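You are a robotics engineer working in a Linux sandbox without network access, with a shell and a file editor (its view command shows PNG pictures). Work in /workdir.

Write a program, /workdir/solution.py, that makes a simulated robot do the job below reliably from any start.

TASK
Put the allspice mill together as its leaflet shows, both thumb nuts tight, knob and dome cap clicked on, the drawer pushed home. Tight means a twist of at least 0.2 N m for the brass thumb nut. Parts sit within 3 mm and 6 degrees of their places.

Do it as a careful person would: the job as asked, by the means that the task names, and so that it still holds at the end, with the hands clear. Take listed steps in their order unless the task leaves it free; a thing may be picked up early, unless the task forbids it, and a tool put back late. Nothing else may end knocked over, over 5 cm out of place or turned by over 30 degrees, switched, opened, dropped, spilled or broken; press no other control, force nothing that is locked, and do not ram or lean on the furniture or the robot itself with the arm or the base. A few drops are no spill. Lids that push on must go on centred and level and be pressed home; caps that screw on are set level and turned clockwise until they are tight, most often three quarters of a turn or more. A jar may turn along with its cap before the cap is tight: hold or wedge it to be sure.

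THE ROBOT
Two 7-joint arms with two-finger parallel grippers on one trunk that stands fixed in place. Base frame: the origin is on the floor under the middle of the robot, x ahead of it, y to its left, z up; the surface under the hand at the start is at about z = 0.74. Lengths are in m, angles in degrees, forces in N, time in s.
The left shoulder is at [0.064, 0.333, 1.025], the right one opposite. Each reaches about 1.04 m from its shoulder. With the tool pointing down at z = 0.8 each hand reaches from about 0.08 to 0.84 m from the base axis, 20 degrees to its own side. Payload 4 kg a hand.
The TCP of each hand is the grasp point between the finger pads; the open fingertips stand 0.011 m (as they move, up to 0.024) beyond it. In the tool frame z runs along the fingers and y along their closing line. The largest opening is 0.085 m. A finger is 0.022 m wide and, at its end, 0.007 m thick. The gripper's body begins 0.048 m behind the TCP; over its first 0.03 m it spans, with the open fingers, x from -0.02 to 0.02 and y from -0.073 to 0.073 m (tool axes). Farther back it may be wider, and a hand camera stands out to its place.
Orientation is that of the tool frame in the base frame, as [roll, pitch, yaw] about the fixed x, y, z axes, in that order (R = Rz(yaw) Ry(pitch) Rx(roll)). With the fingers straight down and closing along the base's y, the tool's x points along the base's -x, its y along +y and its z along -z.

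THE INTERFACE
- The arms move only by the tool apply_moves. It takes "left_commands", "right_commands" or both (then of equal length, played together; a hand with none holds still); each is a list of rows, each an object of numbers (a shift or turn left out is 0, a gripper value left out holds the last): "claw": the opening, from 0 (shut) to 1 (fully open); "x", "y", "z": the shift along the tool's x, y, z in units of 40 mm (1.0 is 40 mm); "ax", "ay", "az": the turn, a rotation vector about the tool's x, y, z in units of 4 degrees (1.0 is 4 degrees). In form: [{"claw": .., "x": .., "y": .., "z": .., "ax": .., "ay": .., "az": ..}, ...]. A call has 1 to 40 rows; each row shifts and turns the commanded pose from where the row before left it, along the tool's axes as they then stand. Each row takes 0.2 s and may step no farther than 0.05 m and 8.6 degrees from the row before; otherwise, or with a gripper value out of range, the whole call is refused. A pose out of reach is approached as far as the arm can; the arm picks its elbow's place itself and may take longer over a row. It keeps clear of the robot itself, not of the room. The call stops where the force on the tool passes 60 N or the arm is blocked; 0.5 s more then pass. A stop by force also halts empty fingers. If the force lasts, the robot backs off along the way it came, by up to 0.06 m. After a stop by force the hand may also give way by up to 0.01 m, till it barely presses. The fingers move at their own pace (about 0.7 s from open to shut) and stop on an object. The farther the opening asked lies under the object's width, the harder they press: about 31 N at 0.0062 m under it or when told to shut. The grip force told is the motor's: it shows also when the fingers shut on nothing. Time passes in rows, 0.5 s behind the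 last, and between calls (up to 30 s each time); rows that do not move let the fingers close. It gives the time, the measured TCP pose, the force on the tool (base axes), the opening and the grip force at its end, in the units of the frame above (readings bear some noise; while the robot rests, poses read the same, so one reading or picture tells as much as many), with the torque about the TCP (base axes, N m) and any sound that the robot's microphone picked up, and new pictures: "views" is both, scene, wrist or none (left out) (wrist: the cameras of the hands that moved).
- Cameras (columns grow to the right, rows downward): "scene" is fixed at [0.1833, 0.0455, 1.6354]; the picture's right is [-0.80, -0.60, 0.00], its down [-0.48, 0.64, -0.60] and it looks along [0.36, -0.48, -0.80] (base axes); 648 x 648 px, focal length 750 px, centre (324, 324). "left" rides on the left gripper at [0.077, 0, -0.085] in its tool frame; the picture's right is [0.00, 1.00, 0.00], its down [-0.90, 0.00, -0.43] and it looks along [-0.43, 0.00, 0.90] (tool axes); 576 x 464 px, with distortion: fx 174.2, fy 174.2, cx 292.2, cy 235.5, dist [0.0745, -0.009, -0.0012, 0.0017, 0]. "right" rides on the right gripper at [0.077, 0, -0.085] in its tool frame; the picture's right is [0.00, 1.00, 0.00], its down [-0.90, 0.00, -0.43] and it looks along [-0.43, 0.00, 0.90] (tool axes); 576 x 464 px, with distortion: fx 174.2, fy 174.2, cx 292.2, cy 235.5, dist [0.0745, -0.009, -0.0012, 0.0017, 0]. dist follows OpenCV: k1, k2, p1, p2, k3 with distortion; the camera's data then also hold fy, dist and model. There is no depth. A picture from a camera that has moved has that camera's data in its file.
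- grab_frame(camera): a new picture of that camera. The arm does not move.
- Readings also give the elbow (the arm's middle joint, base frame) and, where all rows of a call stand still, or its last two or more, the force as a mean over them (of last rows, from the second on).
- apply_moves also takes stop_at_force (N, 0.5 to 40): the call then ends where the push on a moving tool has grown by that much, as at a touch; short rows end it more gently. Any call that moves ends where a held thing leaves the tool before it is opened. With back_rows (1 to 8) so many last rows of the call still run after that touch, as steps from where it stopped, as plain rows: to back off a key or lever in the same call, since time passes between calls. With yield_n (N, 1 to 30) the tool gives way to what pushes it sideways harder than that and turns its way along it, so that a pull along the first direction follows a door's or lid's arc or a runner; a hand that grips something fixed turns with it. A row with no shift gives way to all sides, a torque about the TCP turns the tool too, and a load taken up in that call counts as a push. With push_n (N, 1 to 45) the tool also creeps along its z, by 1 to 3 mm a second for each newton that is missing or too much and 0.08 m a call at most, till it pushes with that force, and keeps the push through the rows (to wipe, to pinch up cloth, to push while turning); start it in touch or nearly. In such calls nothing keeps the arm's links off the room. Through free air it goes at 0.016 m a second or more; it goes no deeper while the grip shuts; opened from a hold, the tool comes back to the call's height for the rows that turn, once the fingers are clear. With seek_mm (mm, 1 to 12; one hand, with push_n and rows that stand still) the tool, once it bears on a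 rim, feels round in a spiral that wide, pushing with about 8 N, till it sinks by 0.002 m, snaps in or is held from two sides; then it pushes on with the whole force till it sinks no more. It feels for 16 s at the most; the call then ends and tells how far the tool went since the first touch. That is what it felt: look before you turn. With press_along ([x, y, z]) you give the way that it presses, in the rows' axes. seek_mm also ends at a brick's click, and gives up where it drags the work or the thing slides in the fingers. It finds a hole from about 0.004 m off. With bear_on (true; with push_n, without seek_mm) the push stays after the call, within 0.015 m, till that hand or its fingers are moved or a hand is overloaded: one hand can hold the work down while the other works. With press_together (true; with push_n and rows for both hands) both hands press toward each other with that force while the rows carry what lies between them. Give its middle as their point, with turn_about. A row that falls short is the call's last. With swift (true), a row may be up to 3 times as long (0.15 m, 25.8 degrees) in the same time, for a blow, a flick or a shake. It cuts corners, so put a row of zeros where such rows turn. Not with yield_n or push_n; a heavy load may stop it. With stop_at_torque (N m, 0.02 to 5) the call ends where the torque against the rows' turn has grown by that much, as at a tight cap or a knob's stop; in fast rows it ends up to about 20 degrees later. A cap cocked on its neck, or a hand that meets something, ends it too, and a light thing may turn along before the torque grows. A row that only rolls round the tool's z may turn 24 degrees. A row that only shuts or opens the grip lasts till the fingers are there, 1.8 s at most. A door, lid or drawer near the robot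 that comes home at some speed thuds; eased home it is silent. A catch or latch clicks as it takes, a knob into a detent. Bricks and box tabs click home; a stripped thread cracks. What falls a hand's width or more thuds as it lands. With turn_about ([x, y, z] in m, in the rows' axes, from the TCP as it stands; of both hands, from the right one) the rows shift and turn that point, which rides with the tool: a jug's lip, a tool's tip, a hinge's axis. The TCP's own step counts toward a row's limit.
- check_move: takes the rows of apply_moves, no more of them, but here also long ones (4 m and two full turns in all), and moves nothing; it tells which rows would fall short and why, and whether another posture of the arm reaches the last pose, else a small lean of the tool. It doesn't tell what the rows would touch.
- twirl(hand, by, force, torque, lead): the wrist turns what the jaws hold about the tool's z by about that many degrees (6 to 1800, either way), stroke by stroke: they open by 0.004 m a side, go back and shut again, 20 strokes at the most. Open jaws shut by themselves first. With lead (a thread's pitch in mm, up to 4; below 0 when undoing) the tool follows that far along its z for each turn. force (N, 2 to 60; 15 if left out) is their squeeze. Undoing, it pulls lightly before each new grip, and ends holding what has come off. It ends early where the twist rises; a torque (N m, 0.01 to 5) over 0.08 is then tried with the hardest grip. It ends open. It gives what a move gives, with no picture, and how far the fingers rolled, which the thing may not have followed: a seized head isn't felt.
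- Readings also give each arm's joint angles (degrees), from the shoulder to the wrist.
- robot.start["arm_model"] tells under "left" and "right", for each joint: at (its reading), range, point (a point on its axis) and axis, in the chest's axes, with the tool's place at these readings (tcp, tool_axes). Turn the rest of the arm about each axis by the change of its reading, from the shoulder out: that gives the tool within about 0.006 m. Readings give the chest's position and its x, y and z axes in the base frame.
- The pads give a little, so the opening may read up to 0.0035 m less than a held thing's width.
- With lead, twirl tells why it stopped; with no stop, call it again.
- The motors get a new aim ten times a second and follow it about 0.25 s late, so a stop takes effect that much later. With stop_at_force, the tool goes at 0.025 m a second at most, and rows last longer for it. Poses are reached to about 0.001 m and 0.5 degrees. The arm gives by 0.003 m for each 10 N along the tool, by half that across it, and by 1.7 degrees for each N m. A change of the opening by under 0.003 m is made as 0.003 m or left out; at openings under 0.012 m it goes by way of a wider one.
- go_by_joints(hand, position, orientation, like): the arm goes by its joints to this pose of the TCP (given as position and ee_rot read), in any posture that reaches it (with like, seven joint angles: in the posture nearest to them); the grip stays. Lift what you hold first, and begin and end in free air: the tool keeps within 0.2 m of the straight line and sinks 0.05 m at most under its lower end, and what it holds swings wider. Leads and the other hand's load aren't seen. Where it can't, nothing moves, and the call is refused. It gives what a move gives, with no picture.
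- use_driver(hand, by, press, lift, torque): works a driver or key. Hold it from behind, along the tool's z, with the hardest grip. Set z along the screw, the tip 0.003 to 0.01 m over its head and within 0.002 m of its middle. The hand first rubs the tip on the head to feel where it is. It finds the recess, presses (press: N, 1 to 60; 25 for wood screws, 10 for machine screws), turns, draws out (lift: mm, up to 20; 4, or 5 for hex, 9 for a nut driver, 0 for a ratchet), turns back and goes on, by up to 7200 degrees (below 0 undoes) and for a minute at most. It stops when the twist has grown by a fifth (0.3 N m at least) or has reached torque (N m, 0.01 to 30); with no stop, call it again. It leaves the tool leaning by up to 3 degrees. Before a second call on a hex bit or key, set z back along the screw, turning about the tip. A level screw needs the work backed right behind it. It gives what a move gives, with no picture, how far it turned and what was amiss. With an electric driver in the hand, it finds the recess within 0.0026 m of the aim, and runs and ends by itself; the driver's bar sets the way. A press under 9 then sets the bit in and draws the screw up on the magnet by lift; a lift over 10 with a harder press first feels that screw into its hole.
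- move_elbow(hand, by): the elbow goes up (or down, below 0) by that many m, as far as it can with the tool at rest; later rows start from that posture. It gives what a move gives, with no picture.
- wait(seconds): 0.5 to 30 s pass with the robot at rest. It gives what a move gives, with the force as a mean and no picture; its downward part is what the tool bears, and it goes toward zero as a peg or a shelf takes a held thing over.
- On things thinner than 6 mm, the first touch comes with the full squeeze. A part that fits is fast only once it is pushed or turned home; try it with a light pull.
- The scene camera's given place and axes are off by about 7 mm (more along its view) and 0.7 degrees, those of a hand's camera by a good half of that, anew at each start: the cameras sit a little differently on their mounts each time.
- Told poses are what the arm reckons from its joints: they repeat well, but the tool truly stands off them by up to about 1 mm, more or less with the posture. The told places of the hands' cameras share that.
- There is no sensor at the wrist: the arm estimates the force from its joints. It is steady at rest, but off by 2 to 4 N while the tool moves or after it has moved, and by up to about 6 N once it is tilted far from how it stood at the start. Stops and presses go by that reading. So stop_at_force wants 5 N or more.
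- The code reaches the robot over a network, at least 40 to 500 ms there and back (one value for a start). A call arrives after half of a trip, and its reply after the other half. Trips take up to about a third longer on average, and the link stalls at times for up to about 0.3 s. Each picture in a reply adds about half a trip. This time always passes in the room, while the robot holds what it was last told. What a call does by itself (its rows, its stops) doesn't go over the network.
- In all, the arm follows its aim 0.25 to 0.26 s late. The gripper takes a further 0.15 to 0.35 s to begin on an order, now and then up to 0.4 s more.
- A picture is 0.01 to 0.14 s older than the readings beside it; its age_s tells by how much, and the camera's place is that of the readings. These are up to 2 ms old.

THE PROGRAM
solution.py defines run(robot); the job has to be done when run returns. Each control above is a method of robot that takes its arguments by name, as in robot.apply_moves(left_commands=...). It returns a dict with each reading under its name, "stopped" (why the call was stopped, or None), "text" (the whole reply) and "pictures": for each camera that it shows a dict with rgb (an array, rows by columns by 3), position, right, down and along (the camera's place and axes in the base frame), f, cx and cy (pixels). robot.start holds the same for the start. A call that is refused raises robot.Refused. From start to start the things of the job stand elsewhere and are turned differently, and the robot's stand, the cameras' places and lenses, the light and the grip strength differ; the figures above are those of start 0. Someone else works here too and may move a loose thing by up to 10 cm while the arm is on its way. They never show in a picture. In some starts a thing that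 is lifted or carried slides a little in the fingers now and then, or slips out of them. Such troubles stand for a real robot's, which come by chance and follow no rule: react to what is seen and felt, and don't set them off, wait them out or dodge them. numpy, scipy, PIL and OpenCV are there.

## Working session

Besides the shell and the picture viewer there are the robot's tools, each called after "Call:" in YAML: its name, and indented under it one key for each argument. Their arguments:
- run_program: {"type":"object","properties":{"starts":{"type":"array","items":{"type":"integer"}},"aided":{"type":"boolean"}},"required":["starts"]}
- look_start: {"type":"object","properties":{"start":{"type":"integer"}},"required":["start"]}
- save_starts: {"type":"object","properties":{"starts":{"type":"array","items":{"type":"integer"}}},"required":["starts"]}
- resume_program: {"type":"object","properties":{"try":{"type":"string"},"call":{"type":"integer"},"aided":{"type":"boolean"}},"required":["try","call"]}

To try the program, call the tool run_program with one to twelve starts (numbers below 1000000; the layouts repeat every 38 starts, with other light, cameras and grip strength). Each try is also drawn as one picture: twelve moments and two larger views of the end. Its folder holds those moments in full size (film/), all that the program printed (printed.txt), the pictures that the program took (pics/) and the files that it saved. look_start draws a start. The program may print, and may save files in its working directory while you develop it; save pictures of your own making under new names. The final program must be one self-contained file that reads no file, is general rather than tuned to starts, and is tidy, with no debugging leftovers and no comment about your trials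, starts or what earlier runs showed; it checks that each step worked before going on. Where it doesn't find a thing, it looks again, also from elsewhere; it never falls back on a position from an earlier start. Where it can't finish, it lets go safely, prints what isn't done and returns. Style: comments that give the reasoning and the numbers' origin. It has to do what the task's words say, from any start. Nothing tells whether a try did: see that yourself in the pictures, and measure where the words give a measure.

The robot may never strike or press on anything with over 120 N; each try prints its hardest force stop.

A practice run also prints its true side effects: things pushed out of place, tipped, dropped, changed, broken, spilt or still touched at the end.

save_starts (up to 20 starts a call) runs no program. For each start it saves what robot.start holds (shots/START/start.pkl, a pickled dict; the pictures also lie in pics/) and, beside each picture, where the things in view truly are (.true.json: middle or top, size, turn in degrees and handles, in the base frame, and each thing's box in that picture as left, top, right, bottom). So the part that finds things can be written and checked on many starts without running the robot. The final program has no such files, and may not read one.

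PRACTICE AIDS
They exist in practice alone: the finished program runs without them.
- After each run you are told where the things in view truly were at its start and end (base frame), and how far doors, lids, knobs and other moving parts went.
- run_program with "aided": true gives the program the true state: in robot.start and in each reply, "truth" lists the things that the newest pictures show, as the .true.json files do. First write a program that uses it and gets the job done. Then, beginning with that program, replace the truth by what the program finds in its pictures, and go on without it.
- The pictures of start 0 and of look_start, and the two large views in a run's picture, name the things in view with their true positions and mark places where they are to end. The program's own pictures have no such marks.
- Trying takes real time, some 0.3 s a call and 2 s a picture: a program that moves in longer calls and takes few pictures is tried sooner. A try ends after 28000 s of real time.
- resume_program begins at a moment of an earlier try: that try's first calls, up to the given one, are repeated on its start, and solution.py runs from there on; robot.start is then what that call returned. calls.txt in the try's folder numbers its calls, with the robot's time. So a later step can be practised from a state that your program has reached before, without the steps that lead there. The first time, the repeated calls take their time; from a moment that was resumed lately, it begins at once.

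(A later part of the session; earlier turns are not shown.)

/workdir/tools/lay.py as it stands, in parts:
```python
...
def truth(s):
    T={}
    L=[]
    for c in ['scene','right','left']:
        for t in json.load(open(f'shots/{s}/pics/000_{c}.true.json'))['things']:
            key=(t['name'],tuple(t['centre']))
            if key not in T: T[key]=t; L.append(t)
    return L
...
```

Call:
run_program:
  starts: [12,13,14,15,16,17,18,19,20,21,22,23]
  aided: true

```text
start 12: the program ran to its end; ended at 33 s after 17 calls; force stops 0; side effects: none; picture: runs/009_start12/film.png
truly, at the start (base frame, m): walnut mill box middle [0.651, -0.384, 0.806], turned -98.0 degrees; ring burr middle [0.372, -0.452, 0.75], turned -167.0 degrees; burr spindle middle [0.698, -0.208, 0.804], turned -90.0 degrees; copper hopper middle [0.551, -0.104, 0.763], turned -110.0 degrees; iron bridge middle [0.643, -0.173, 0.767], turned -90.0 degrees; brass bush middle [0.449, -0.149, 0.75], turned -57.0 degrees; red grind ring middle [0.694, -0.541, 0.747], turned 3.0 degrees; steel crank middle [0.457, -0.463, 0.749], turned -36.0 degrees; catch drawer middle [0.484, -0.23, 0.76], turned -104.0 degrees; brass thumb nut middle [0.529, -0.379, 0.747], turned 134.0 degrees; brass thumb nut middle [0.489, -0.572, 0.747], turned 37.0 degrees; black dome cap middle [0.386, -0.369, 0.749], turned 118.0 degrees; walnut crank knob middle [0.638, -0.525, 0.754], turned -91.0 degrees; rack upright middle [0.627, -0.013, 0.782], turned -90.0 degrees; header sign middle [0.701, 0.015, 0.83], turned -90.0 degrees; cork stopper middle [0.482, -0.049, 0.752], turned -90.0 degrees
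truly, at the end (base frame, m): walnut mill box middle [0.651, -0.384, 0.806], turned -98.0 degrees; ring burr middle [0.372, -0.452, 0.75], turned -167.0 degrees; burr spindle middle [0.698, -0.208, 0.804], turned -90.0 degrees; copper hopper middle [0.551, -0.104, 0.763], turned -110.0 degrees; iron bridge middle [0.643, -0.173, 0.767], turned -90.0 degrees; brass bush middle [0.449, -0.149, 0.75], turned -57.0 degrees; red grind ring middle [0.694, -0.541, 0.747], turned 3.0 degrees; steel crank middle [0.457, -0.463, 0.749], turned -36.0 degrees; catch drawer middle [0.484, -0.23, 0.76], turned -104.0 degrees; brass thumb nut middle [0.529, -0.379, 0.747], turned 134.0 degrees; brass thumb nut middle [0.489, -0.572, 0.747], turned 37.0 degrees; black dome cap middle [0.386, -0.369, 0.749], turned 118.0 degrees; walnut crank knob middle [0.638, -0.525, 0.754], turned -91.0 degrees; cork stopper middle [0.482, -0.049, 0.752], turned -90.0 degrees; spindle stand middle [0.67, -0.173, 0.751], turned -90.0 degrees; lemongrass stalk middle [0.497, 0.399, 0.787], turned -90.0 degrees

start 13: the program ran to its end; ended at 38 s after 17 calls; force stops 0; side effects: none; picture: runs/009_start13/film.png
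truly, at the start (base frame, m): walnut mill box middle [0.648, -0.356, 0.806], turned -90.0 degrees; ring burr middle [0.414, -0.429, 0.75], turned 85.0 degrees; burr spindle middle [0.714, -0.226, 0.804], turned -92.0 degrees; copper hopper middle [0.521, -0.392, 0.763], turned 178.0 degrees; iron bridge middle [0.66, -0.189, 0.767], turned -92.0 degrees; brass bush middle [0.775, -0.093, 0.75], turned 130.0 degrees; red grind ring middle [0.69, -0.559, 0.747], turned -177.0 degrees; steel crank middle [0.697, -0.659, 0.749], turned -85.0 degrees; catch drawer middle [0.393, -0.34, 0.76], turned -114.0 degrees; brass thumb nut middle [0.433, -0.247, 0.747], turned -125.0 degrees; brass thumb nut middle [0.504, -0.553, 0.747], turned -45.0 degrees; black dome cap middle [0.394, -0.593, 0.749], turned 173.0 degrees; walnut crank knob middle [0.531, -0.272, 0.754], turned 167.0 degrees; cork stopper middle [0.482, -0.049, 0.752], turned -90.0 degrees; cork stopper middle [0.482, 0.013, 0.752], turned -90.0 degrees; cork stopper middle [0.482, 0.075, 0.752], turned -90.0 degrees
truly, at the end (base frame, m): walnut mill box middle [0.648, -0.356, 0.806], turned -90.0 degrees; ring burr middle [0.414, -0.429, 0.75], turned 85.0 degrees; burr spindle middle [0.714, -0.226, 0.804], turned -92.0 degrees; copper hopper middle [0.521, -0.392, 0.763], turned 178.0 degrees; iron bridge middle [0.66, -0.189, 0.767], turned -92.0 degrees; red grind ring middle [0.69, -0.559, 0.747], turned -177.0 degrees; steel crank middle [0.697, -0.659, 0.749], turned -85.0 degrees; catch drawer middle [0.393, -0.34, 0.76], turned -114.0 degrees; brass thumb nut middle [0.433, -0.247, 0.747], turned -125.0 degrees; brass thumb nut middle [0.504, -0.553, 0.747], turned -45.0 degrees; black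 dome cap middle [0.394, -0.593, 0.749], turned 173.0 degrees; walnut crank knob middle [0.531, -0.272, 0.754], turned 167.0 degrees; red grinder crank middle [0.091, -0.625, 0.754], turned 90.0 degrees; square column middle [0.112, -0.727, 0.78], turned -180.0 degrees; lemongrass stalk middle [0.497, 0.399, 0.787], turned -90.0 degrees; top rail middle [0.497, 0.225, 0.746], turned -88.0 degrees

start 14: the program ran to its end; ended at 38 s after 16 calls; force stops 0; side effects: none; picture: runs/009_start14/film.png
truly, at the start (base frame, m): walnut mill box middle [0.651, -0.52, 0.806], turned -91.0 degrees; ring burr middle [0.492, -0.606, 0.75], turned 129.0 degrees; burr spindle middle [0.703, -0.252, 0.804], turned -96.0 degrees; copper hopper middle [0.383, -0.291, 0.763], turned 55.0 degrees; iron bridge middle [0.653, -0.211, 0.767], turned -96.0 degrees; brass bush middle [0.553, -0.275, 0.75], turned -36.0 degrees; red grind ring middle [0.599, -0.402, 0.747], turned 150.0 degrees; steel crank middle [0.584, -0.713, 0.749], turned -52.0 degrees; catch drawer middle [0.449, -0.391, 0.76], turned 76.0 degrees; brass thumb nut middle [0.643, -0.342, 0.747], turned -72.0 degrees; brass thumb nut middle [0.693, -0.677, 0.747], turned -42.0 degrees; black dome cap middle [0.588, -0.353, 0.749], turned -170.0 degrees; walnut crank knob middle [0.489, -0.501, 0.754], turned -167.0 degrees; rack upright middle [0.627, -0.013, 0.782], turned -90.0 degrees; header sign middle [0.701, 0.015, 0.83], turned -90.0 degrees; cork stopper middle [0.482, -0.049, 0.752], turned -90.0 degrees
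truly, at the end (base frame, m): walnut mill box middle [0.651, -0.52, 0.806], turned -91.0 degrees; ring burr middle [0.492, -0.606, 0.75], turned 129.0 degrees; burr spindle middle [0.703, -0.252, 0.804], turned -96.0 degrees; copper hopper middle [0.383, -0.291, 0.763], turned 55.0 degrees; iron bridge middle [0.653, -0.211, 0.767], turned -96.0 degrees; brass bush middle [0.553, -0.275, 0.75], turned -36.0 degrees; red grind ring middle [0.599, -0.402, 0.747], turned 150.0 degrees; steel crank middle [0.584, -0.713, 0.749], turned -52.0 degrees; catch drawer middle [0.449, -0.391, 0.76], turned 76.0 degrees; brass thumb nut middle [0.643, -0.342, 0.747], turned -72.0 degrees; brass thumb nut middle [0.693, -0.677, 0.747], turned -42.0 degrees; black dome cap middle [0.588, -0.353, 0.749], turned -170.0 degrees; walnut crank knob middle [0.489, -0.501, 0.754], turned -167.0 degrees; spindle stand middle [0.679, -0.214, 0.751], turned -96.0 degrees; mill leaflet middle [0.876, -0.389, 0.873], turned -92.0 degrees; rack upright middle [0.627, -0.013, 0.782], turned -90.0 degrees

start 15: the program ran to its end; ended at 40 s after 15 calls; force stops 0; side effects: none; picture: runs/009_start15/film.png
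truly, at the start (base frame, m): walnut mill box middle [0.659, -0.362, 0.806], turned -88.0 degrees; ring burr middle [0.58, -0.538, 0.75], turned 10.0 degrees; burr spindle middle [0.716, -0.219, 0.804], turned -88.0 degrees; copper hopper middle [0.555, -0.116, 0.763], turned -18.0 degrees; iron bridge middle [0.66, -0.186, 0.767], turned -88.0 degrees; brass bush middle [0.431, -0.271, 0.75], turned -167.0 degrees; red grind ring middle [0.69, -0.48, 0.747], turned 60.0 degrees; steel crank middle [0.607, -0.665, 0.749], turned -86.0 degrees; catch drawer middle [0.438, -0.434, 0.76], turned -174.0 degrees; brass thumb nut middle [0.476, -0.269, 0.747], turned -32.0 degrees; brass thumb nut middle [0.542, -0.288, 0.747], turned 59.0 degrees; black dome cap middle [0.598, -0.486, 0.749], turned -82.0 degrees; walnut crank knob middle [0.53, -0.447, 0.754], turned 174.0 degrees; cork stopper middle [0.482, -0.049, 0.752], turned -90.0 degrees; cork stopper middle [0.482, 0.013, 0.752], turned -90.0 degrees; cork stopper middle [0.482, 0.075, 0.752], turned -90.0 degrees
truly, at the end (base frame, m): walnut mill box middle [0.659, -0.362, 0.806], turned -88.0 degrees; ring burr middle [0.58, -0.538, 0.75], turned 10.0 degrees; burr spindle middle [0.716, -0.219, 0.804], turned -88.0 degrees; copper hopper middle [0.555, -0.116, 0.763], turned -18.0 degrees; iron bridge middle [0.66, -0.186, 0.767], turned -88.0 degrees; brass bush middle [0.431, -0.271, 0.75], turned -167.0 degrees; red grind ring middle [0.69, -0.48, 0.747], turned 60.0 degrees; steel crank middle [0.607, -0.665, 0.749], turned -86.0 degrees; catch drawer middle [0.438, -0.434, 0.76], turned -174.0 degrees; brass thumb nut middle [0.476, -0.269, 0.747], turned -32.0 degrees; brass thumb nut middle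 [0.542, -0.288, 0.747], turned 59.0 degrees; black dome cap middle [0.598, -0.486, 0.749], turned -82.0 degrees; walnut crank knob middle [0.53, -0.447, 0.754], turned 174.0 degrees; mill leaflet middle [0.871, -0.36, 0.873], turned -89.0 degrees; spindle stand middle [0.687, -0.185, 0.751], turned -88.0 degrees; lemongrass stalk middle [0.497, 0.399, 0.787], turned -90.0 degrees

start 16: the program ran to its end; ended at 42 s after 17 calls; force stops 0; side effects: none; picture: runs/009_start16/film.png
truly, at the start (base frame, m): walnut mill box middle [0.623, -0.363, 0.806], turned -84.0 degrees; ring burr middle [0.608, -0.543, 0.75], turned 3.0 degrees; burr spindle middle [0.715, -0.2, 0.804], turned -90.0 degrees; copper hopper middle [0.376, -0.289, 0.763], turned 118.0 degrees; iron bridge middle [0.66, -0.165, 0.767], turned -90.0 degrees; brass bush middle [0.875, -0.144, 0.75], turned 4.0 degrees; red grind ring middle [0.599, -0.66, 0.747], turned 50.0 degrees; steel crank middle [0.285, -0.476, 0.749], turned 150.0 degrees; catch drawer middle [0.561, -0.185, 0.76], turned -85.0 degrees; brass thumb nut middle [0.631, -0.487, 0.747], turned -74.0 degrees; brass thumb nut middle [0.471, -0.427, 0.747], turned -29.0 degrees; black dome cap middle [0.696, -0.582, 0.749], turned 137.0 degrees; walnut crank knob middle [0.441, -0.52, 0.754], turned -14.0 degrees; header sign middle [0.701, 0.015, 0.83], turned -90.0 degrees; rack upright middle [0.627, -0.013, 0.782], turned -90.0 degrees; price sign middle [0.56, 0.015, 0.763], turned -90.0 degrees
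truly, at the end (base frame, m): walnut mill box middle [0.623, -0.363, 0.806], turned -84.0 degrees; ring burr middle [0.608, -0.543, 0.75], turned 3.0 degrees; burr spindle middle [0.715, -0.2, 0.804], turned -90.0 degrees; copper hopper middle [0.376, -0.289, 0.763], turned 118.0 degrees; iron bridge middle [0.66, -0.165, 0.767], turned -90.0 degrees; brass bush middle [0.875, -0.144, 0.75], turned 4.0 degrees; red grind ring middle [0.599, -0.66, 0.747], turned 50.0 degrees; steel crank middle [0.285, -0.476, 0.749], turned 150.0 degrees; catch drawer middle [0.561, -0.185, 0.76], turned -85.0 degrees; brass thumb nut middle [0.631, -0.487, 0.747], turned -74.0 degrees; brass thumb nut middle [0.471, -0.427, 0.747], turned -29.0 degrees; black dome cap middle [0.696, -0.582, 0.749], turned 137.0 degrees; walnut crank knob middle [0.441, -0.52, 0.754], turned -14.0 degrees; spindle stand middle [0.687, -0.165, 0.751], turned -90.0 degrees; rack upright middle [0.627, -0.013, 0.782], turned -90.0 degrees; header sign middle [0.701, 0.015, 0.83], turned -90.0 degrees

start 17: the program ran to its end; ended at 32 s after 16 calls; force stops 0; side effects: none; picture: runs/009_start17/film.png
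truly, at the start (base frame, m): walnut mill box middle [0.475, -0.56, 0.806], turned -72.0 degrees; ring burr middle [0.741, -0.398, 0.75], turned -155.0 degrees; burr spindle middle [0.815, -0.2, 0.804], turned -90.0 degrees; copper hopper middle [0.535, -0.137, 0.763], turned -69.0 degrees; iron bridge middle [0.76, -0.165, 0.767], turned -90.0 degrees; brass bush middle [0.709, -0.179, 0.75], turned 62.0 degrees; red grind ring middle [0.706, -0.515, 0.747], turned 140.0 degrees; steel crank middle [0.458, -0.41, 0.749], turned 165.0 degrees; catch drawer middle [0.611, -0.37, 0.76], turned -104.0 degrees; brass thumb nut middle [0.826, -0.687, 0.747], turned -146.0 degrees; brass thumb nut middle [0.621, -0.25, 0.747], turned 83.0 degrees; black dome cap middle [0.492, -0.318, 0.749], turned -85.0 degrees; walnut crank knob middle [0.722, -0.593, 0.754], turned -4.0 degrees; cork stopper middle [0.582, -0.049, 0.752], turned -90.0 degrees; cork stopper middle [0.582, 0.013, 0.752], turned -90.0 degrees; cork stopper middle [0.582, 0.075, 0.752], turned -90.0 degrees
truly, at the end (base frame, m): walnut mill box middle [0.475, -0.56, 0.806], turned -72.0 degrees; ring burr middle [0.741, -0.398, 0.75], turned -155.0 degrees; burr spindle middle [0.815, -0.2, 0.804], turned -90.0 degrees; copper hopper middle [0.535, -0.137, 0.763], turned -69.0 degrees; iron bridge middle [0.76, -0.165, 0.767], turned -90.0 degrees; brass bush middle [0.709, -0.179, 0.75], turned 62.0 degrees; red grind ring middle [0.706, -0.515, 0.747], turned 140.0 degrees; steel crank middle [0.458, -0.41, 0.749], turned 165.0 degrees; catch drawer middle [0.611, -0.37, 0.76], turned -104.0 degrees; brass thumb nut middle [0.826, -0.687, 0.747], turned -146.0 degrees; brass thumb nut middle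 [0.621, -0.25, 0.747], turned 83.0 degrees; black dome cap middle [0.492, -0.318, 0.749], turned -85.0 degrees; walnut crank knob middle [0.722, -0.593, 0.754], turned -4.0 degrees; cork stopper middle [0.582, -0.049, 0.752], turned -90.0 degrees; spindle stand middle [0.787, -0.165, 0.751], turned -90.0 degrees; cork stopper middle [0.582, 0.013, 0.752], turned -90.0 degrees

start 18: the program ran to its end; ended at 42 s after 16 calls; force stops 0; side effects: none; picture: runs/009_start18/film.png
truly, at the start (base frame, m): walnut mill box middle [0.624, -0.414, 0.806], turned 122.0 degrees; ring burr middle [0.398, -0.447, 0.75], turned -136.0 degrees; burr spindle middle [0.715, -0.25, 0.804], turned -90.0 degrees; copper hopper middle [0.789, -0.1, 0.763], turned 20.0 degrees; iron bridge middle [0.66, -0.215, 0.767], turned -90.0 degrees; brass bush middle [0.607, -0.139, 0.75], turned -175.0 degrees; red grind ring middle [0.616, -0.55, 0.747], turned -53.0 degrees; steel crank middle [0.495, -0.757, 0.749], turned -169.0 degrees; catch drawer middle [0.452, -0.306, 0.76], turned 124.0 degrees; brass thumb nut middle [0.677, -0.658, 0.747], turned -79.0 degrees; brass thumb nut middle [0.762, -0.715, 0.747], turned -74.0 degrees; black dome cap middle [0.67, -0.56, 0.749], turned -109.0 degrees; walnut crank knob middle [0.463, -0.486, 0.754], turned -26.0 degrees; cork stopper middle [0.482, -0.037, 0.752], turned -90.0 degrees; cork stopper middle [0.482, -0.099, 0.752], turned -90.0 degrees; price sign middle [0.56, -0.035, 0.763], turned -90.0 degrees
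truly, at the end (base frame, m): walnut mill box middle [0.624, -0.414, 0.806], turned 122.0 degrees; ring burr middle [0.398, -0.447, 0.75], turned -136.0 degrees; burr spindle middle [0.715, -0.25, 0.804], turned -90.0 degrees; copper hopper middle [0.789, -0.1, 0.763], turned 20.0 degrees; iron bridge middle [0.66, -0.215, 0.767], turned -90.0 degrees; brass bush middle [0.607, -0.139, 0.75], turned -175.0 degrees; red grind ring middle [0.616, -0.55, 0.747], turned -53.0 degrees; steel crank middle [0.495, -0.757, 0.749], turned -169.0 degrees; catch drawer middle [0.452, -0.306, 0.76], turned 124.0 degrees; brass thumb nut middle [0.677, -0.658, 0.747], turned -79.0 degrees; brass thumb nut middle [0.762, -0.715, 0.747], turned -74.0 degrees; black dome cap middle [0.67, -0.56, 0.749], turned -109.0 degrees; walnut crank knob middle [0.463, -0.486, 0.754], turned -26.0 degrees; mill leaflet middle [0.868, -0.411, 0.873], turned -87.0 degrees; lemongrass stalk middle [0.497, 0.349, 0.787], turned -90.0 degrees; spindle stand middle [0.687, -0.215, 0.751], turned -90.0 degrees

start 19: the program ran to its end; ended at 34 s after 16 calls; force stops 0; side effects: none; picture: runs/009_start19/film.png
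truly, at the start (base frame, m): walnut mill box middle [0.633, -0.307, 0.806], turned -166.0 degrees; ring burr middle [0.702, -0.487, 0.75], turned 5.0 degrees; burr spindle middle [0.749, -0.152, 0.804], turned -99.0 degrees; copper hopper middle [0.479, -0.21, 0.763], turned 42.0 degrees; iron bridge middle [0.7, -0.108, 0.767], turned -99.0 degrees; brass bush middle [0.766, -0.268, 0.75], turned -177.0 degrees; red grind ring middle [0.597, -0.548, 0.747], turned -66.0 degrees; steel crank middle [0.743, -0.653, 0.749], turned -148.0 degrees; catch drawer middle [0.427, -0.462, 0.76], turned -157.0 degrees; brass thumb nut middle [0.53, -0.512, 0.747], turned -134.0 degrees; brass thumb nut middle [0.673, -0.572, 0.747], turned -121.0 degrees; black dome cap middle [0.747, -0.324, 0.749], turned -81.0 degrees; walnut crank knob middle [0.587, -0.428, 0.754], turned 114.0 degrees; cork stopper middle [0.532, 0.001, 0.752], turned -90.0 degrees; rack upright middle [0.677, 0.037, 0.782], turned -90.0 degrees; cork stopper middle [0.532, 0.063, 0.752], turned -90.0 degrees
truly, at the end (base frame, m): walnut mill box middle [0.633, -0.307, 0.806], turned -166.0 degrees; ring burr middle [0.702, -0.487, 0.75], turned 5.0 degrees; burr spindle middle [0.749, -0.152, 0.804], turned -99.0 degrees; copper hopper middle [0.479, -0.21, 0.763], turned 42.0 degrees; iron bridge middle [0.7, -0.108, 0.767], turned -99.0 degrees; brass bush middle [0.766, -0.268, 0.75], turned -177.0 degrees; red grind ring middle [0.597, -0.548, 0.747], turned -66.0 degrees; steel crank middle [0.743, -0.653, 0.749], turned -148.0 degrees; catch drawer middle [0.427, -0.462, 0.76], turned -157.0 degrees; brass thumb nut middle [0.53, -0.512, 0.747], turned -134.0 degrees; brass thumb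 nut middle [0.673, -0.572, 0.747], turned -121.0 degrees; black dome cap middle [0.747, -0.324, 0.749], turned -81.0 degrees; walnut crank knob middle [0.587, -0.428, 0.754], turned 114.0 degrees; spindle stand middle [0.727, -0.113, 0.751], turned -99.0 degrees; mill leaflet middle [0.919, -0.317, 0.873], turned -88.0 degrees; cork stopper middle [0.532, 0.001, 0.752], turned -90.0 degrees

start 20: the program ran to its end; ended at 33 s after 16 calls; force stops 0; side effects: none; picture: runs/009_start20/film.png
truly, at the start (base frame, m): walnut mill box middle [0.625, -0.391, 0.806], turned -84.0 degrees; ring burr middle [0.583, -0.579, 0.75], turned 177.0 degrees; burr spindle middle [0.715, -0.2, 0.804], turned -90.0 degrees; copper hopper middle [0.468, -0.316, 0.763], turned -44.0 degrees; iron bridge middle [0.66, -0.165, 0.767], turned -90.0 degrees; brass bush middle [0.608, -0.153, 0.75], turned -168.0 degrees; red grind ring middle [0.652, -0.594, 0.747], turned -89.0 degrees; steel crank middle [0.357, -0.433, 0.749], turned -161.0 degrees; catch drawer middle [0.519, -0.193, 0.76], turned -119.0 degrees; brass thumb nut middle [0.688, -0.694, 0.747], turned -25.0 degrees; brass thumb nut middle [0.629, -0.509, 0.747], turned 46.0 degrees; black dome cap middle [0.687, -0.513, 0.749], turned -72.0 degrees; walnut crank knob middle [0.464, -0.403, 0.754], turned -127.0 degrees; cork stopper middle [0.482, 0.013, 0.752], turned -90.0 degrees; cork stopper middle [0.482, -0.049, 0.752], turned -90.0 degrees; cork stopper middle [0.482, 0.075, 0.752], turned -90.0 degrees
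truly, at the end (base frame, m): walnut mill box middle [0.625, -0.391, 0.806], turned -84.0 degrees; ring burr middle [0.583, -0.579, 0.75], turned 177.0 degrees; burr spindle middle [0.715, -0.2, 0.804], turned -90.0 degrees; copper hopper middle [0.468, -0.316, 0.763], turned -44.0 degrees; iron bridge middle [0.66, -0.165, 0.767], turned -90.0 degrees; brass bush middle [0.608, -0.153, 0.75], turned -168.0 degrees; red grind ring middle [0.652, -0.594, 0.747], turned -89.0 degrees; steel crank middle [0.357, -0.433, 0.749], turned -161.0 degrees; catch drawer middle [0.519, -0.193, 0.76], turned -119.0 degrees; brass thumb nut middle [0.688, -0.694, 0.747], turned -25.0 degrees; brass thumb nut middle [0.629, -0.509, 0.747], turned 46.0 degrees; black dome cap middle [0.687, -0.513, 0.749], turned -72.0 degrees; walnut crank knob middle [0.464, -0.403, 0.754], turned -127.0 degrees; red grinder crank middle [0.091, -0.625, 0.754], turned 90.0 degrees; lemongrass stalk middle [0.497, 0.399, 0.787], turned -90.0 degrees; square column middle [0.112, -0.727, 0.78], turned -180.0 degrees

start 21: the program ran to its end; ended at 33 s after 17 calls; force stops 0; side effects: none; picture: runs/009_start21/film.png
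truly, at the start (base frame, m): walnut mill box middle [0.501, -0.355, 0.806], turned -9.0 degrees; ring burr middle [0.663, -0.448, 0.75], turned -46.0 degrees; burr spindle middle [0.729, -0.134, 0.804], turned -97.0 degrees; copper hopper middle [0.395, -0.201, 0.763], turned 55.0 degrees; iron bridge middle [0.678, -0.092, 0.767], turned -97.0 degrees; brass bush middle [0.69, -0.215, 0.75], turned 12.0 degrees; red grind ring middle [0.691, -0.53, 0.747], turned -142.0 degrees; steel crank middle [0.439, -0.564, 0.749], turned 140.0 degrees; catch drawer middle [0.704, -0.32, 0.76], turned 61.0 degrees; brass thumb nut middle [0.566, -0.238, 0.747], turned 89.0 degrees; brass thumb nut middle [0.553, -0.49, 0.747], turned -108.0 degrees; black dome cap middle [0.745, -0.241, 0.749], turned 39.0 degrees; walnut crank knob middle [0.842, -0.488, 0.754], turned -60.0 degrees; cork stopper middle [0.532, 0.001, 0.752], turned -90.0 degrees; cork stopper middle [0.532, 0.063, 0.752], turned -90.0 degrees; price sign middle [0.61, 0.065, 0.763], turned -90.0 degrees
truly, at the end (base frame, m): walnut mill box middle [0.501, -0.355, 0.806], turned -9.0 degrees; ring burr middle [0.663, -0.448, 0.75], turned -46.0 degrees; burr spindle middle [0.729, -0.134, 0.804], turned -97.0 degrees; copper hopper middle [0.395, -0.201, 0.763], turned 55.0 degrees; iron bridge middle [0.678, -0.092, 0.767], turned -97.0 degrees; brass bush middle [0.69, -0.215, 0.75], turned 12.0 degrees; red grind ring middle [0.691, -0.53, 0.747], turned -142.0 degrees; steel crank middle [0.439, -0.564, 0.749], turned 140.0 degrees; catch drawer middle [0.704, -0.32, 0.76], turned 61.0 degrees; brass thumb nut middle [0.566, -0.238, 0.747], turned 89.0 degrees; brass thumb nut middle [0.553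, -0.49, 0.747], turned -108.0 degrees; black dome cap middle [0.745, -0.241, 0.749], turned 39.0 degrees; walnut crank knob middle [0.842, -0.488, 0.754], turned -60.0 degrees; spindle stand middle [0.705, -0.096, 0.751], turned -97.0 degrees; cork stopper middle [0.532, 0.001, 0.752], turned -90.0 degrees; lemongrass stalk middle [0.547, 0.449, 0.787], turned -90.0 degrees

start 22: the program ran to its end; ended at 36 s after 17 calls; force stops 0; side effects: none; picture: runs/009_start22/film.png
truly, at the start (base frame, m): walnut mill box middle [0.709, -0.316, 0.806], turned 93.0 degrees; ring burr middle [0.616, -0.536, 0.75], turned -12.0 degrees; burr spindle middle [0.804, -0.162, 0.804], turned -88.0 degrees; copper hopper middle [0.664, -0.125, 0.763], turned -70.0 degrees; iron bridge middle [0.748, -0.128, 0.767], turned -88.0 degrees; brass bush middle [0.522, -0.105, 0.75], turned 88.0 degrees; red grind ring middle [0.772, -0.484, 0.747], turned 174.0 degrees; steel crank middle [0.501, -0.392, 0.749], turned -178.0 degrees; catch drawer middle [0.52, -0.298, 0.76], turned -69.0 degrees; brass thumb nut middle [0.538, -0.592, 0.747], turned -87.0 degrees; brass thumb nut middle [0.703, -0.558, 0.747], turned 18.0 degrees; black dome cap middle [0.583, -0.412, 0.749], turned -178.0 degrees; walnut crank knob middle [0.657, -0.46, 0.754], turned 71.0 degrees; cork stopper middle [0.582, 0.001, 0.752], turned -90.0 degrees; cork stopper middle [0.582, 0.063, 0.752], turned -90.0 degrees; cork stopper middle [0.582, 0.125, 0.752], turned -90.0 degrees
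truly, at the end (base frame, m): walnut mill box middle [0.709, -0.316, 0.806], turned 93.0 degrees; ring burr middle [0.616, -0.536, 0.75], turned -12.0 degrees; burr spindle middle [0.804, -0.162, 0.804], turned -88.0 degrees; copper hopper middle [0.664, -0.125, 0.763], turned -70.0 degrees; iron bridge middle [0.748, -0.128, 0.767], turned -88.0 degrees; brass bush middle [0.522, -0.105, 0.75], turned 88.0 degrees; red grind ring middle [0.772, -0.484, 0.747], turned 174.0 degrees; steel crank middle [0.501, -0.392, 0.749], turned -178.0 degrees; catch drawer middle [0.52, -0.298, 0.76], turned -69.0 degrees; brass thumb nut middle [0.703, -0.558, 0.747], turned 18.0 degrees; black dome cap middle [0.583, -0.412, 0.749], turned -178.0 degrees; walnut crank knob middle [0.657, -0.46, 0.754], turned 71.0 degrees; cork stopper middle [0.582, 0.001, 0.752], turned -90.0 degrees; cork stopper middle [0.582, 0.063, 0.752], turned -90.0 degrees; price sign middle [0.66, 0.065, 0.763], turned -90.0 degrees; rack upright middle [0.727, 0.037, 0.782], turned -90.0 degrees

start 23: the program ran to its end; ended at 37 s after 16 calls; force stops 0; side effects: none; picture: runs/009_start23/film.png
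truly, at the start (base frame, m): walnut mill box middle [0.643, -0.36, 0.806], turned -95.0 degrees; ring burr middle [0.444, -0.511, 0.75], turned 26.0 degrees; burr spindle middle [0.699, -0.179, 0.804], turned -87.0 degrees; copper hopper middle [0.52, -0.166, 0.763], turned -156.0 degrees; iron bridge middle [0.642, -0.147, 0.767], turned -87.0 degrees; brass bush middle [0.618, -0.252, 0.75], turned 123.0 degrees; red grind ring middle [0.524, -0.461, 0.747], turned -164.0 degrees; steel crank middle [0.429, -0.599, 0.749], turned -61.0 degrees; catch drawer middle [0.462, -0.309, 0.76], turned -99.0 degrees; brass thumb nut middle [0.662, -0.501, 0.747], turned -4.0 degrees; brass thumb nut middle [0.627, -0.573, 0.747], turned 73.0 degrees; black dome cap middle [0.566, -0.549, 0.749], turned 88.0 degrees; walnut crank knob middle [0.531, -0.389, 0.754], turned 26.0 degrees; cork stopper middle [0.482, 0.013, 0.752], turned -90.0 degrees; cork stopper middle [0.482, -0.049, 0.752], turned -90.0 degrees; cork stopper middle [0.482, 0.075, 0.752], turned -90.0 degrees
truly, at the end (base frame, m): walnut mill box middle [0.643, -0.36, 0.806], turned -95.0 degrees; ring burr middle [0.444, -0.511, 0.75], turned 26.0 degrees; burr spindle middle [0.699, -0.179, 0.804], turned -87.0 degrees; copper hopper middle [0.52, -0.166, 0.763], turned -156.0 degrees; iron bridge middle [0.642, -0.147, 0.767], turned -87.0 degrees; brass bush middle [0.618, -0.252, 0.75], turned 123.0 degrees; red grind ring middle [0.524, -0.461, 0.747], turned -164.0 degrees; steel crank middle [0.429, -0.599, 0.749], turned -61.0 degrees; catch drawer middle [0.462, -0.309, 0.76], turned -99.0 degrees; brass thumb nut middle [0.662, -0.501, 0.747], turned -4.0 degrees; brass thumb nut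 middle [0.627, -0.573, 0.747], turned 73.0 degrees; black dome cap middle [0.566, -0.549, 0.749], turned 88.0 degrees; walnut crank knob middle [0.531, -0.389, 0.754], turned 26.0 degrees; spindle stand middle [0.669, -0.146, 0.751], turned -87.0 degrees; mill leaflet middle [0.858, -0.359, 0.873], turned -94.0 degrees; cork stopper middle [0.482, -0.049, 0.752], turned -90.0 degrees
```

```bash
cd /workdir; ls; ls runs tools; cat tools/base.py; cat solution.py | tail -80
```

```text
pics
runs
shots
solution.py
start0
tmp
tools
runs:
002_start1
004_start33
005_start17
006_start15
007_start15
008_start0
008_start1
008_start10
008_start11
008_start2
008_start3
008_start4
008_start5
008_start6
008_start7
008_start8
008_start9
009_start12
009_start13
009_start14
009_start15
009_start16
009_start17
009_start18
009_start19
009_start20
009_start21
009_start22
009_start23

tools:
ba0.py
base.py
cam.py
lay.py
meas.py
mont.py
import numpy as np, cv2, json, pickle
from scipy.spatial.transform import Rotation as Rot

def rpy(R): return Rot.from_matrix(R).as_euler('xyz',degrees=True)
def mat(e): return Rot.from_euler('xyz',e,degrees=True).as_matrix()
def Rz(d): return Rot.from_euler('z',d,degrees=True).as_matrix()
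def Ry(d): return Rot.from_euler('y',d,degrees=True).as_matrix()
def Rx(d): return Rot.from_euler('x',d,degrees=True).as_matrix()
def down(yaw=0,tilt=0): return Rz(yaw)@Ry(-tilt)@np.diag([-1.,1,-1])

class Arm:
    def __init__(s,robot,hand='right'):
        s.r=robot; s.h=hand; s.last=robot.start; s.sync()
    def sync(s):
        s.p=np.array(s.last[s.h+'_position']); s.R=mat(s.last[s.h+'_ee_rot'])
    def rows(s,p,R,step=0.045,ang=8,n=None):
        p=np.array(p,float); rv=Rot.from_matrix(s.R.T@R).as_rotvec()
        if n is None: n=max(1,int(np.ceil(np.linalg.norm(p-s.p)/step)),int(np.ceil(np.degrees(np.linalg.norm(rv))/ang)))
        out=[];Rc=s.R
        for i in range(n):
            d=Rc.T@(p-s.p)/n/0.04; a=np.degrees(rv)/n/4
            out.append(dict(x=d[0],y=d[1],z=d[2],ax=a[0],ay=a[1],az=a[2]))
            Rc=Rc@Rot.from_rotvec(rv/n).as_matrix()
        return [{k:float(v) for k,v in r.items()} for r in out]
    def go(s,p,R=None,claw=None,step=0.045,ang=8,hold=0,**kw):
        if R is None: R=s.R
        rows=s.rows(p,R,step,ang)+[{'x':0.0} for _ in range(hold)]
        if claw is not None: rows[0]['claw']=claw/0.085
        views=kw.pop('views',None)
        while rows:
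            part,rows=rows[:40],rows[40:]
            k=dict(kw)
            if views and not rows: k['views']=views
            s.last=s.r.apply_moves(**{s.h+'_commands':part},**k)
            if s.last['stopped']: print('STOP',s.last['stopped']); s.sync(); return s.last
        s.p=np.array(p,float); s.R=R
        return s.last
    def claw(s,w,**kw):
        s.last=s.r.apply_moves(**{s.h+'_commands':[{'claw':w/0.085}]},**kw); return s.last
    def show(s,tag=''):
        l=s.last;h=s.h
        print(tag,'t',l['clock'],'p',l[h+'_position'],l[h+'_ee_rot'],'F',l[h+'_ft_force'],'T',l[h+'_wrist_torque'],'w',l[h+'_width'],l[h+'_grasp_force'],'J',l[h+'_joint angles'],l['stopped'])
import numpy as np, cv2, json, pickle
from scipy.spatial.transform import Rotation as Rot

def rpy(R): return Rot.from_matrix(R).as_euler('xyz',degrees=True)
def mat(e): return Rot.from_euler('xyz',e,degrees=True).as_matrix()
def Rz(d): return Rot.from_euler('z',d,degrees=True).as_matrix()
def Ry(d): return Rot.from_euler('y',d,degrees=True).as_matrix()
def Rx(d): return Rot.from_euler('x',d,degrees=True).as_matrix()
def down(yaw=0,tilt=0): return Rz(yaw)@Ry(-tilt)@np.diag([-1.,1,-1])

class Arm:
    def __init__(s,robot,hand='right'):
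        s.r=robot; s.h=hand; s.last=robot.start; s.sync()
    def sync(s):
        s.p=np.array(s.last[s.h+'_position']); s.R=mat(s.last[s.h+'_ee_rot'])
    def rows(s,p,R,step=0.045,ang=8,n=None):
        p=np.array(p,float); rv=Rot.from_matrix(s.R.T@R).as_rotvec()
        if n is None: n=max(1,int(np.ceil(np.linalg.norm(p-s.p)/step)),int(np.ceil(np.degrees(np.linalg.norm(rv))/ang)))
        out=[];Rc=s.R
        for i in range(n):
            d=Rc.T@(p-s.p)/n/0.04; a=np.degrees(rv)/n/4
            out.append(dict(x=d[0],y=d[1],z=d[2],ax=a[0],ay=a[1],az=a[2]))
            Rc=Rc@Rot.from_rotvec(rv/n).as_matrix()
        return [{k:float(v) for k,v in r.items()} for r in out]
    def go(s,p,R=None,claw=None,step=0.045,ang=8,hold=0,**kw):
        if R is None: R=s.R
        rows=s.rows(p,R,step,ang)+[{'x':0.0} for _ in range(hold)]
        if claw is not None: rows[0]['claw']=claw/0.085
        views=kw.pop('views',None)
        while rows:
            part,rows=rows[:40],rows[40:]
            k=dict(kw)
            if views and not rows: k['views']=views
            s.last=s.r.apply_moves(**{s.h+'_commands':part},**k)
            if s.last['stopped']: print('STOP',s.last['stopped']); s.sync(); return s.last
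        s.p=np.array(p,float); s.R=R
        return s.last
    def claw(s,w,**kw):
        s.last=s.r.apply_moves(**{s.h+'_commands':[{'claw':w/0.085}]},**kw); return s.last
    def show(s,tag=''):
        l=s.last;h=s.h
        print(tag,'t',l['clock'],'p',l[h+'_position'],l[h+'_ee_rot'],'F',l[h+'_ft_force'],'T',l[h+'_wrist_torque'],'w',l[h+'_width'],l[h+'_grasp_force'],'J',l[h+'_joint angles'],l['stopped'])
def run(robot):
    a=Arm(robot); l=Arm(robot,'left')
    log=[('start',{k:v for k,v in robot.start.items() if k!='text'})]
    T={}
    def upd(r):
        S={}
        for t in r.get('truth') or []: S.setdefault(t['name'],[]).append(t)
        T.update(S)
    upd(robot.start)
    def shot(p,R,tag,claw=None):
        r=a.go(p,R,views='wrist',claw=claw); upd(r); log.append((tag,{k:v for k,v in r.items() if k!='text'})); a.sync()
    rr=a.rows([0.42,-0.68,0.99],down(90)); n=len(rr)
    r=robot.apply_moves(right_commands=rr,left_commands=l.rows([0.35,0.3,1.12],down(0),n=n),views='wrist'); a.last=r; a.sync(); upd(r)
    log.append(('survey',{k:v for k,v in r.items() if k!='text'}))
    for p in ((0.42,-0.40),(0.45,-0.12),(0.66,-0.15),(0.67,-0.40),(0.62,-0.65)): shot([*p,0.99],down(90),'survey')
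    shot([0.70,-0.5,0.98],down(170,-25),'extra')
    shot([0.70,-0.2,0.98],down(190,-25),'extra')
    shot([0.55,-0.3,0.96],down(260),'extra')
    b=np.array(T['walnut mill box'][0]['centre']); sp=np.array(T['burr spindle'][0]['centre'])
    rng=np.random.default_rng(int(robot.start['right_position'][0]*1e4))
    names=['ring burr','copper hopper','iron bridge','brass bush','red grind ring','steel crank','catch drawer','brass thumb nut','black dome cap','walnut crank knob','walnut mill box']
    yaw=260; k=0
    for n in rng.permutation(names):
        c=np.array(T[n][0]['centre'])
        if np.hypot(c[0]-0.06,c[1]+0.33)>0.69: continue
        near=min(np.linalg.norm((c-b)[:2]),np.linalg.norm((c-sp)[:2])+0.05)<0.17 or c[1]>-0.13
        yaw-=rng.uniform(0,60)
        if a.p[2]<0.9: a.go([a.p[0],a.p[1],0.91])
        a.go([c[0],c[1],0.91],down(yaw))
        shot([c[0],c[1],0.905 if near else c[2]+0.08],down(yaw),n,claw=None)
        k+=1
        if k==3: break
    pickle.dump(log,open('log.pkl','wb'))
```

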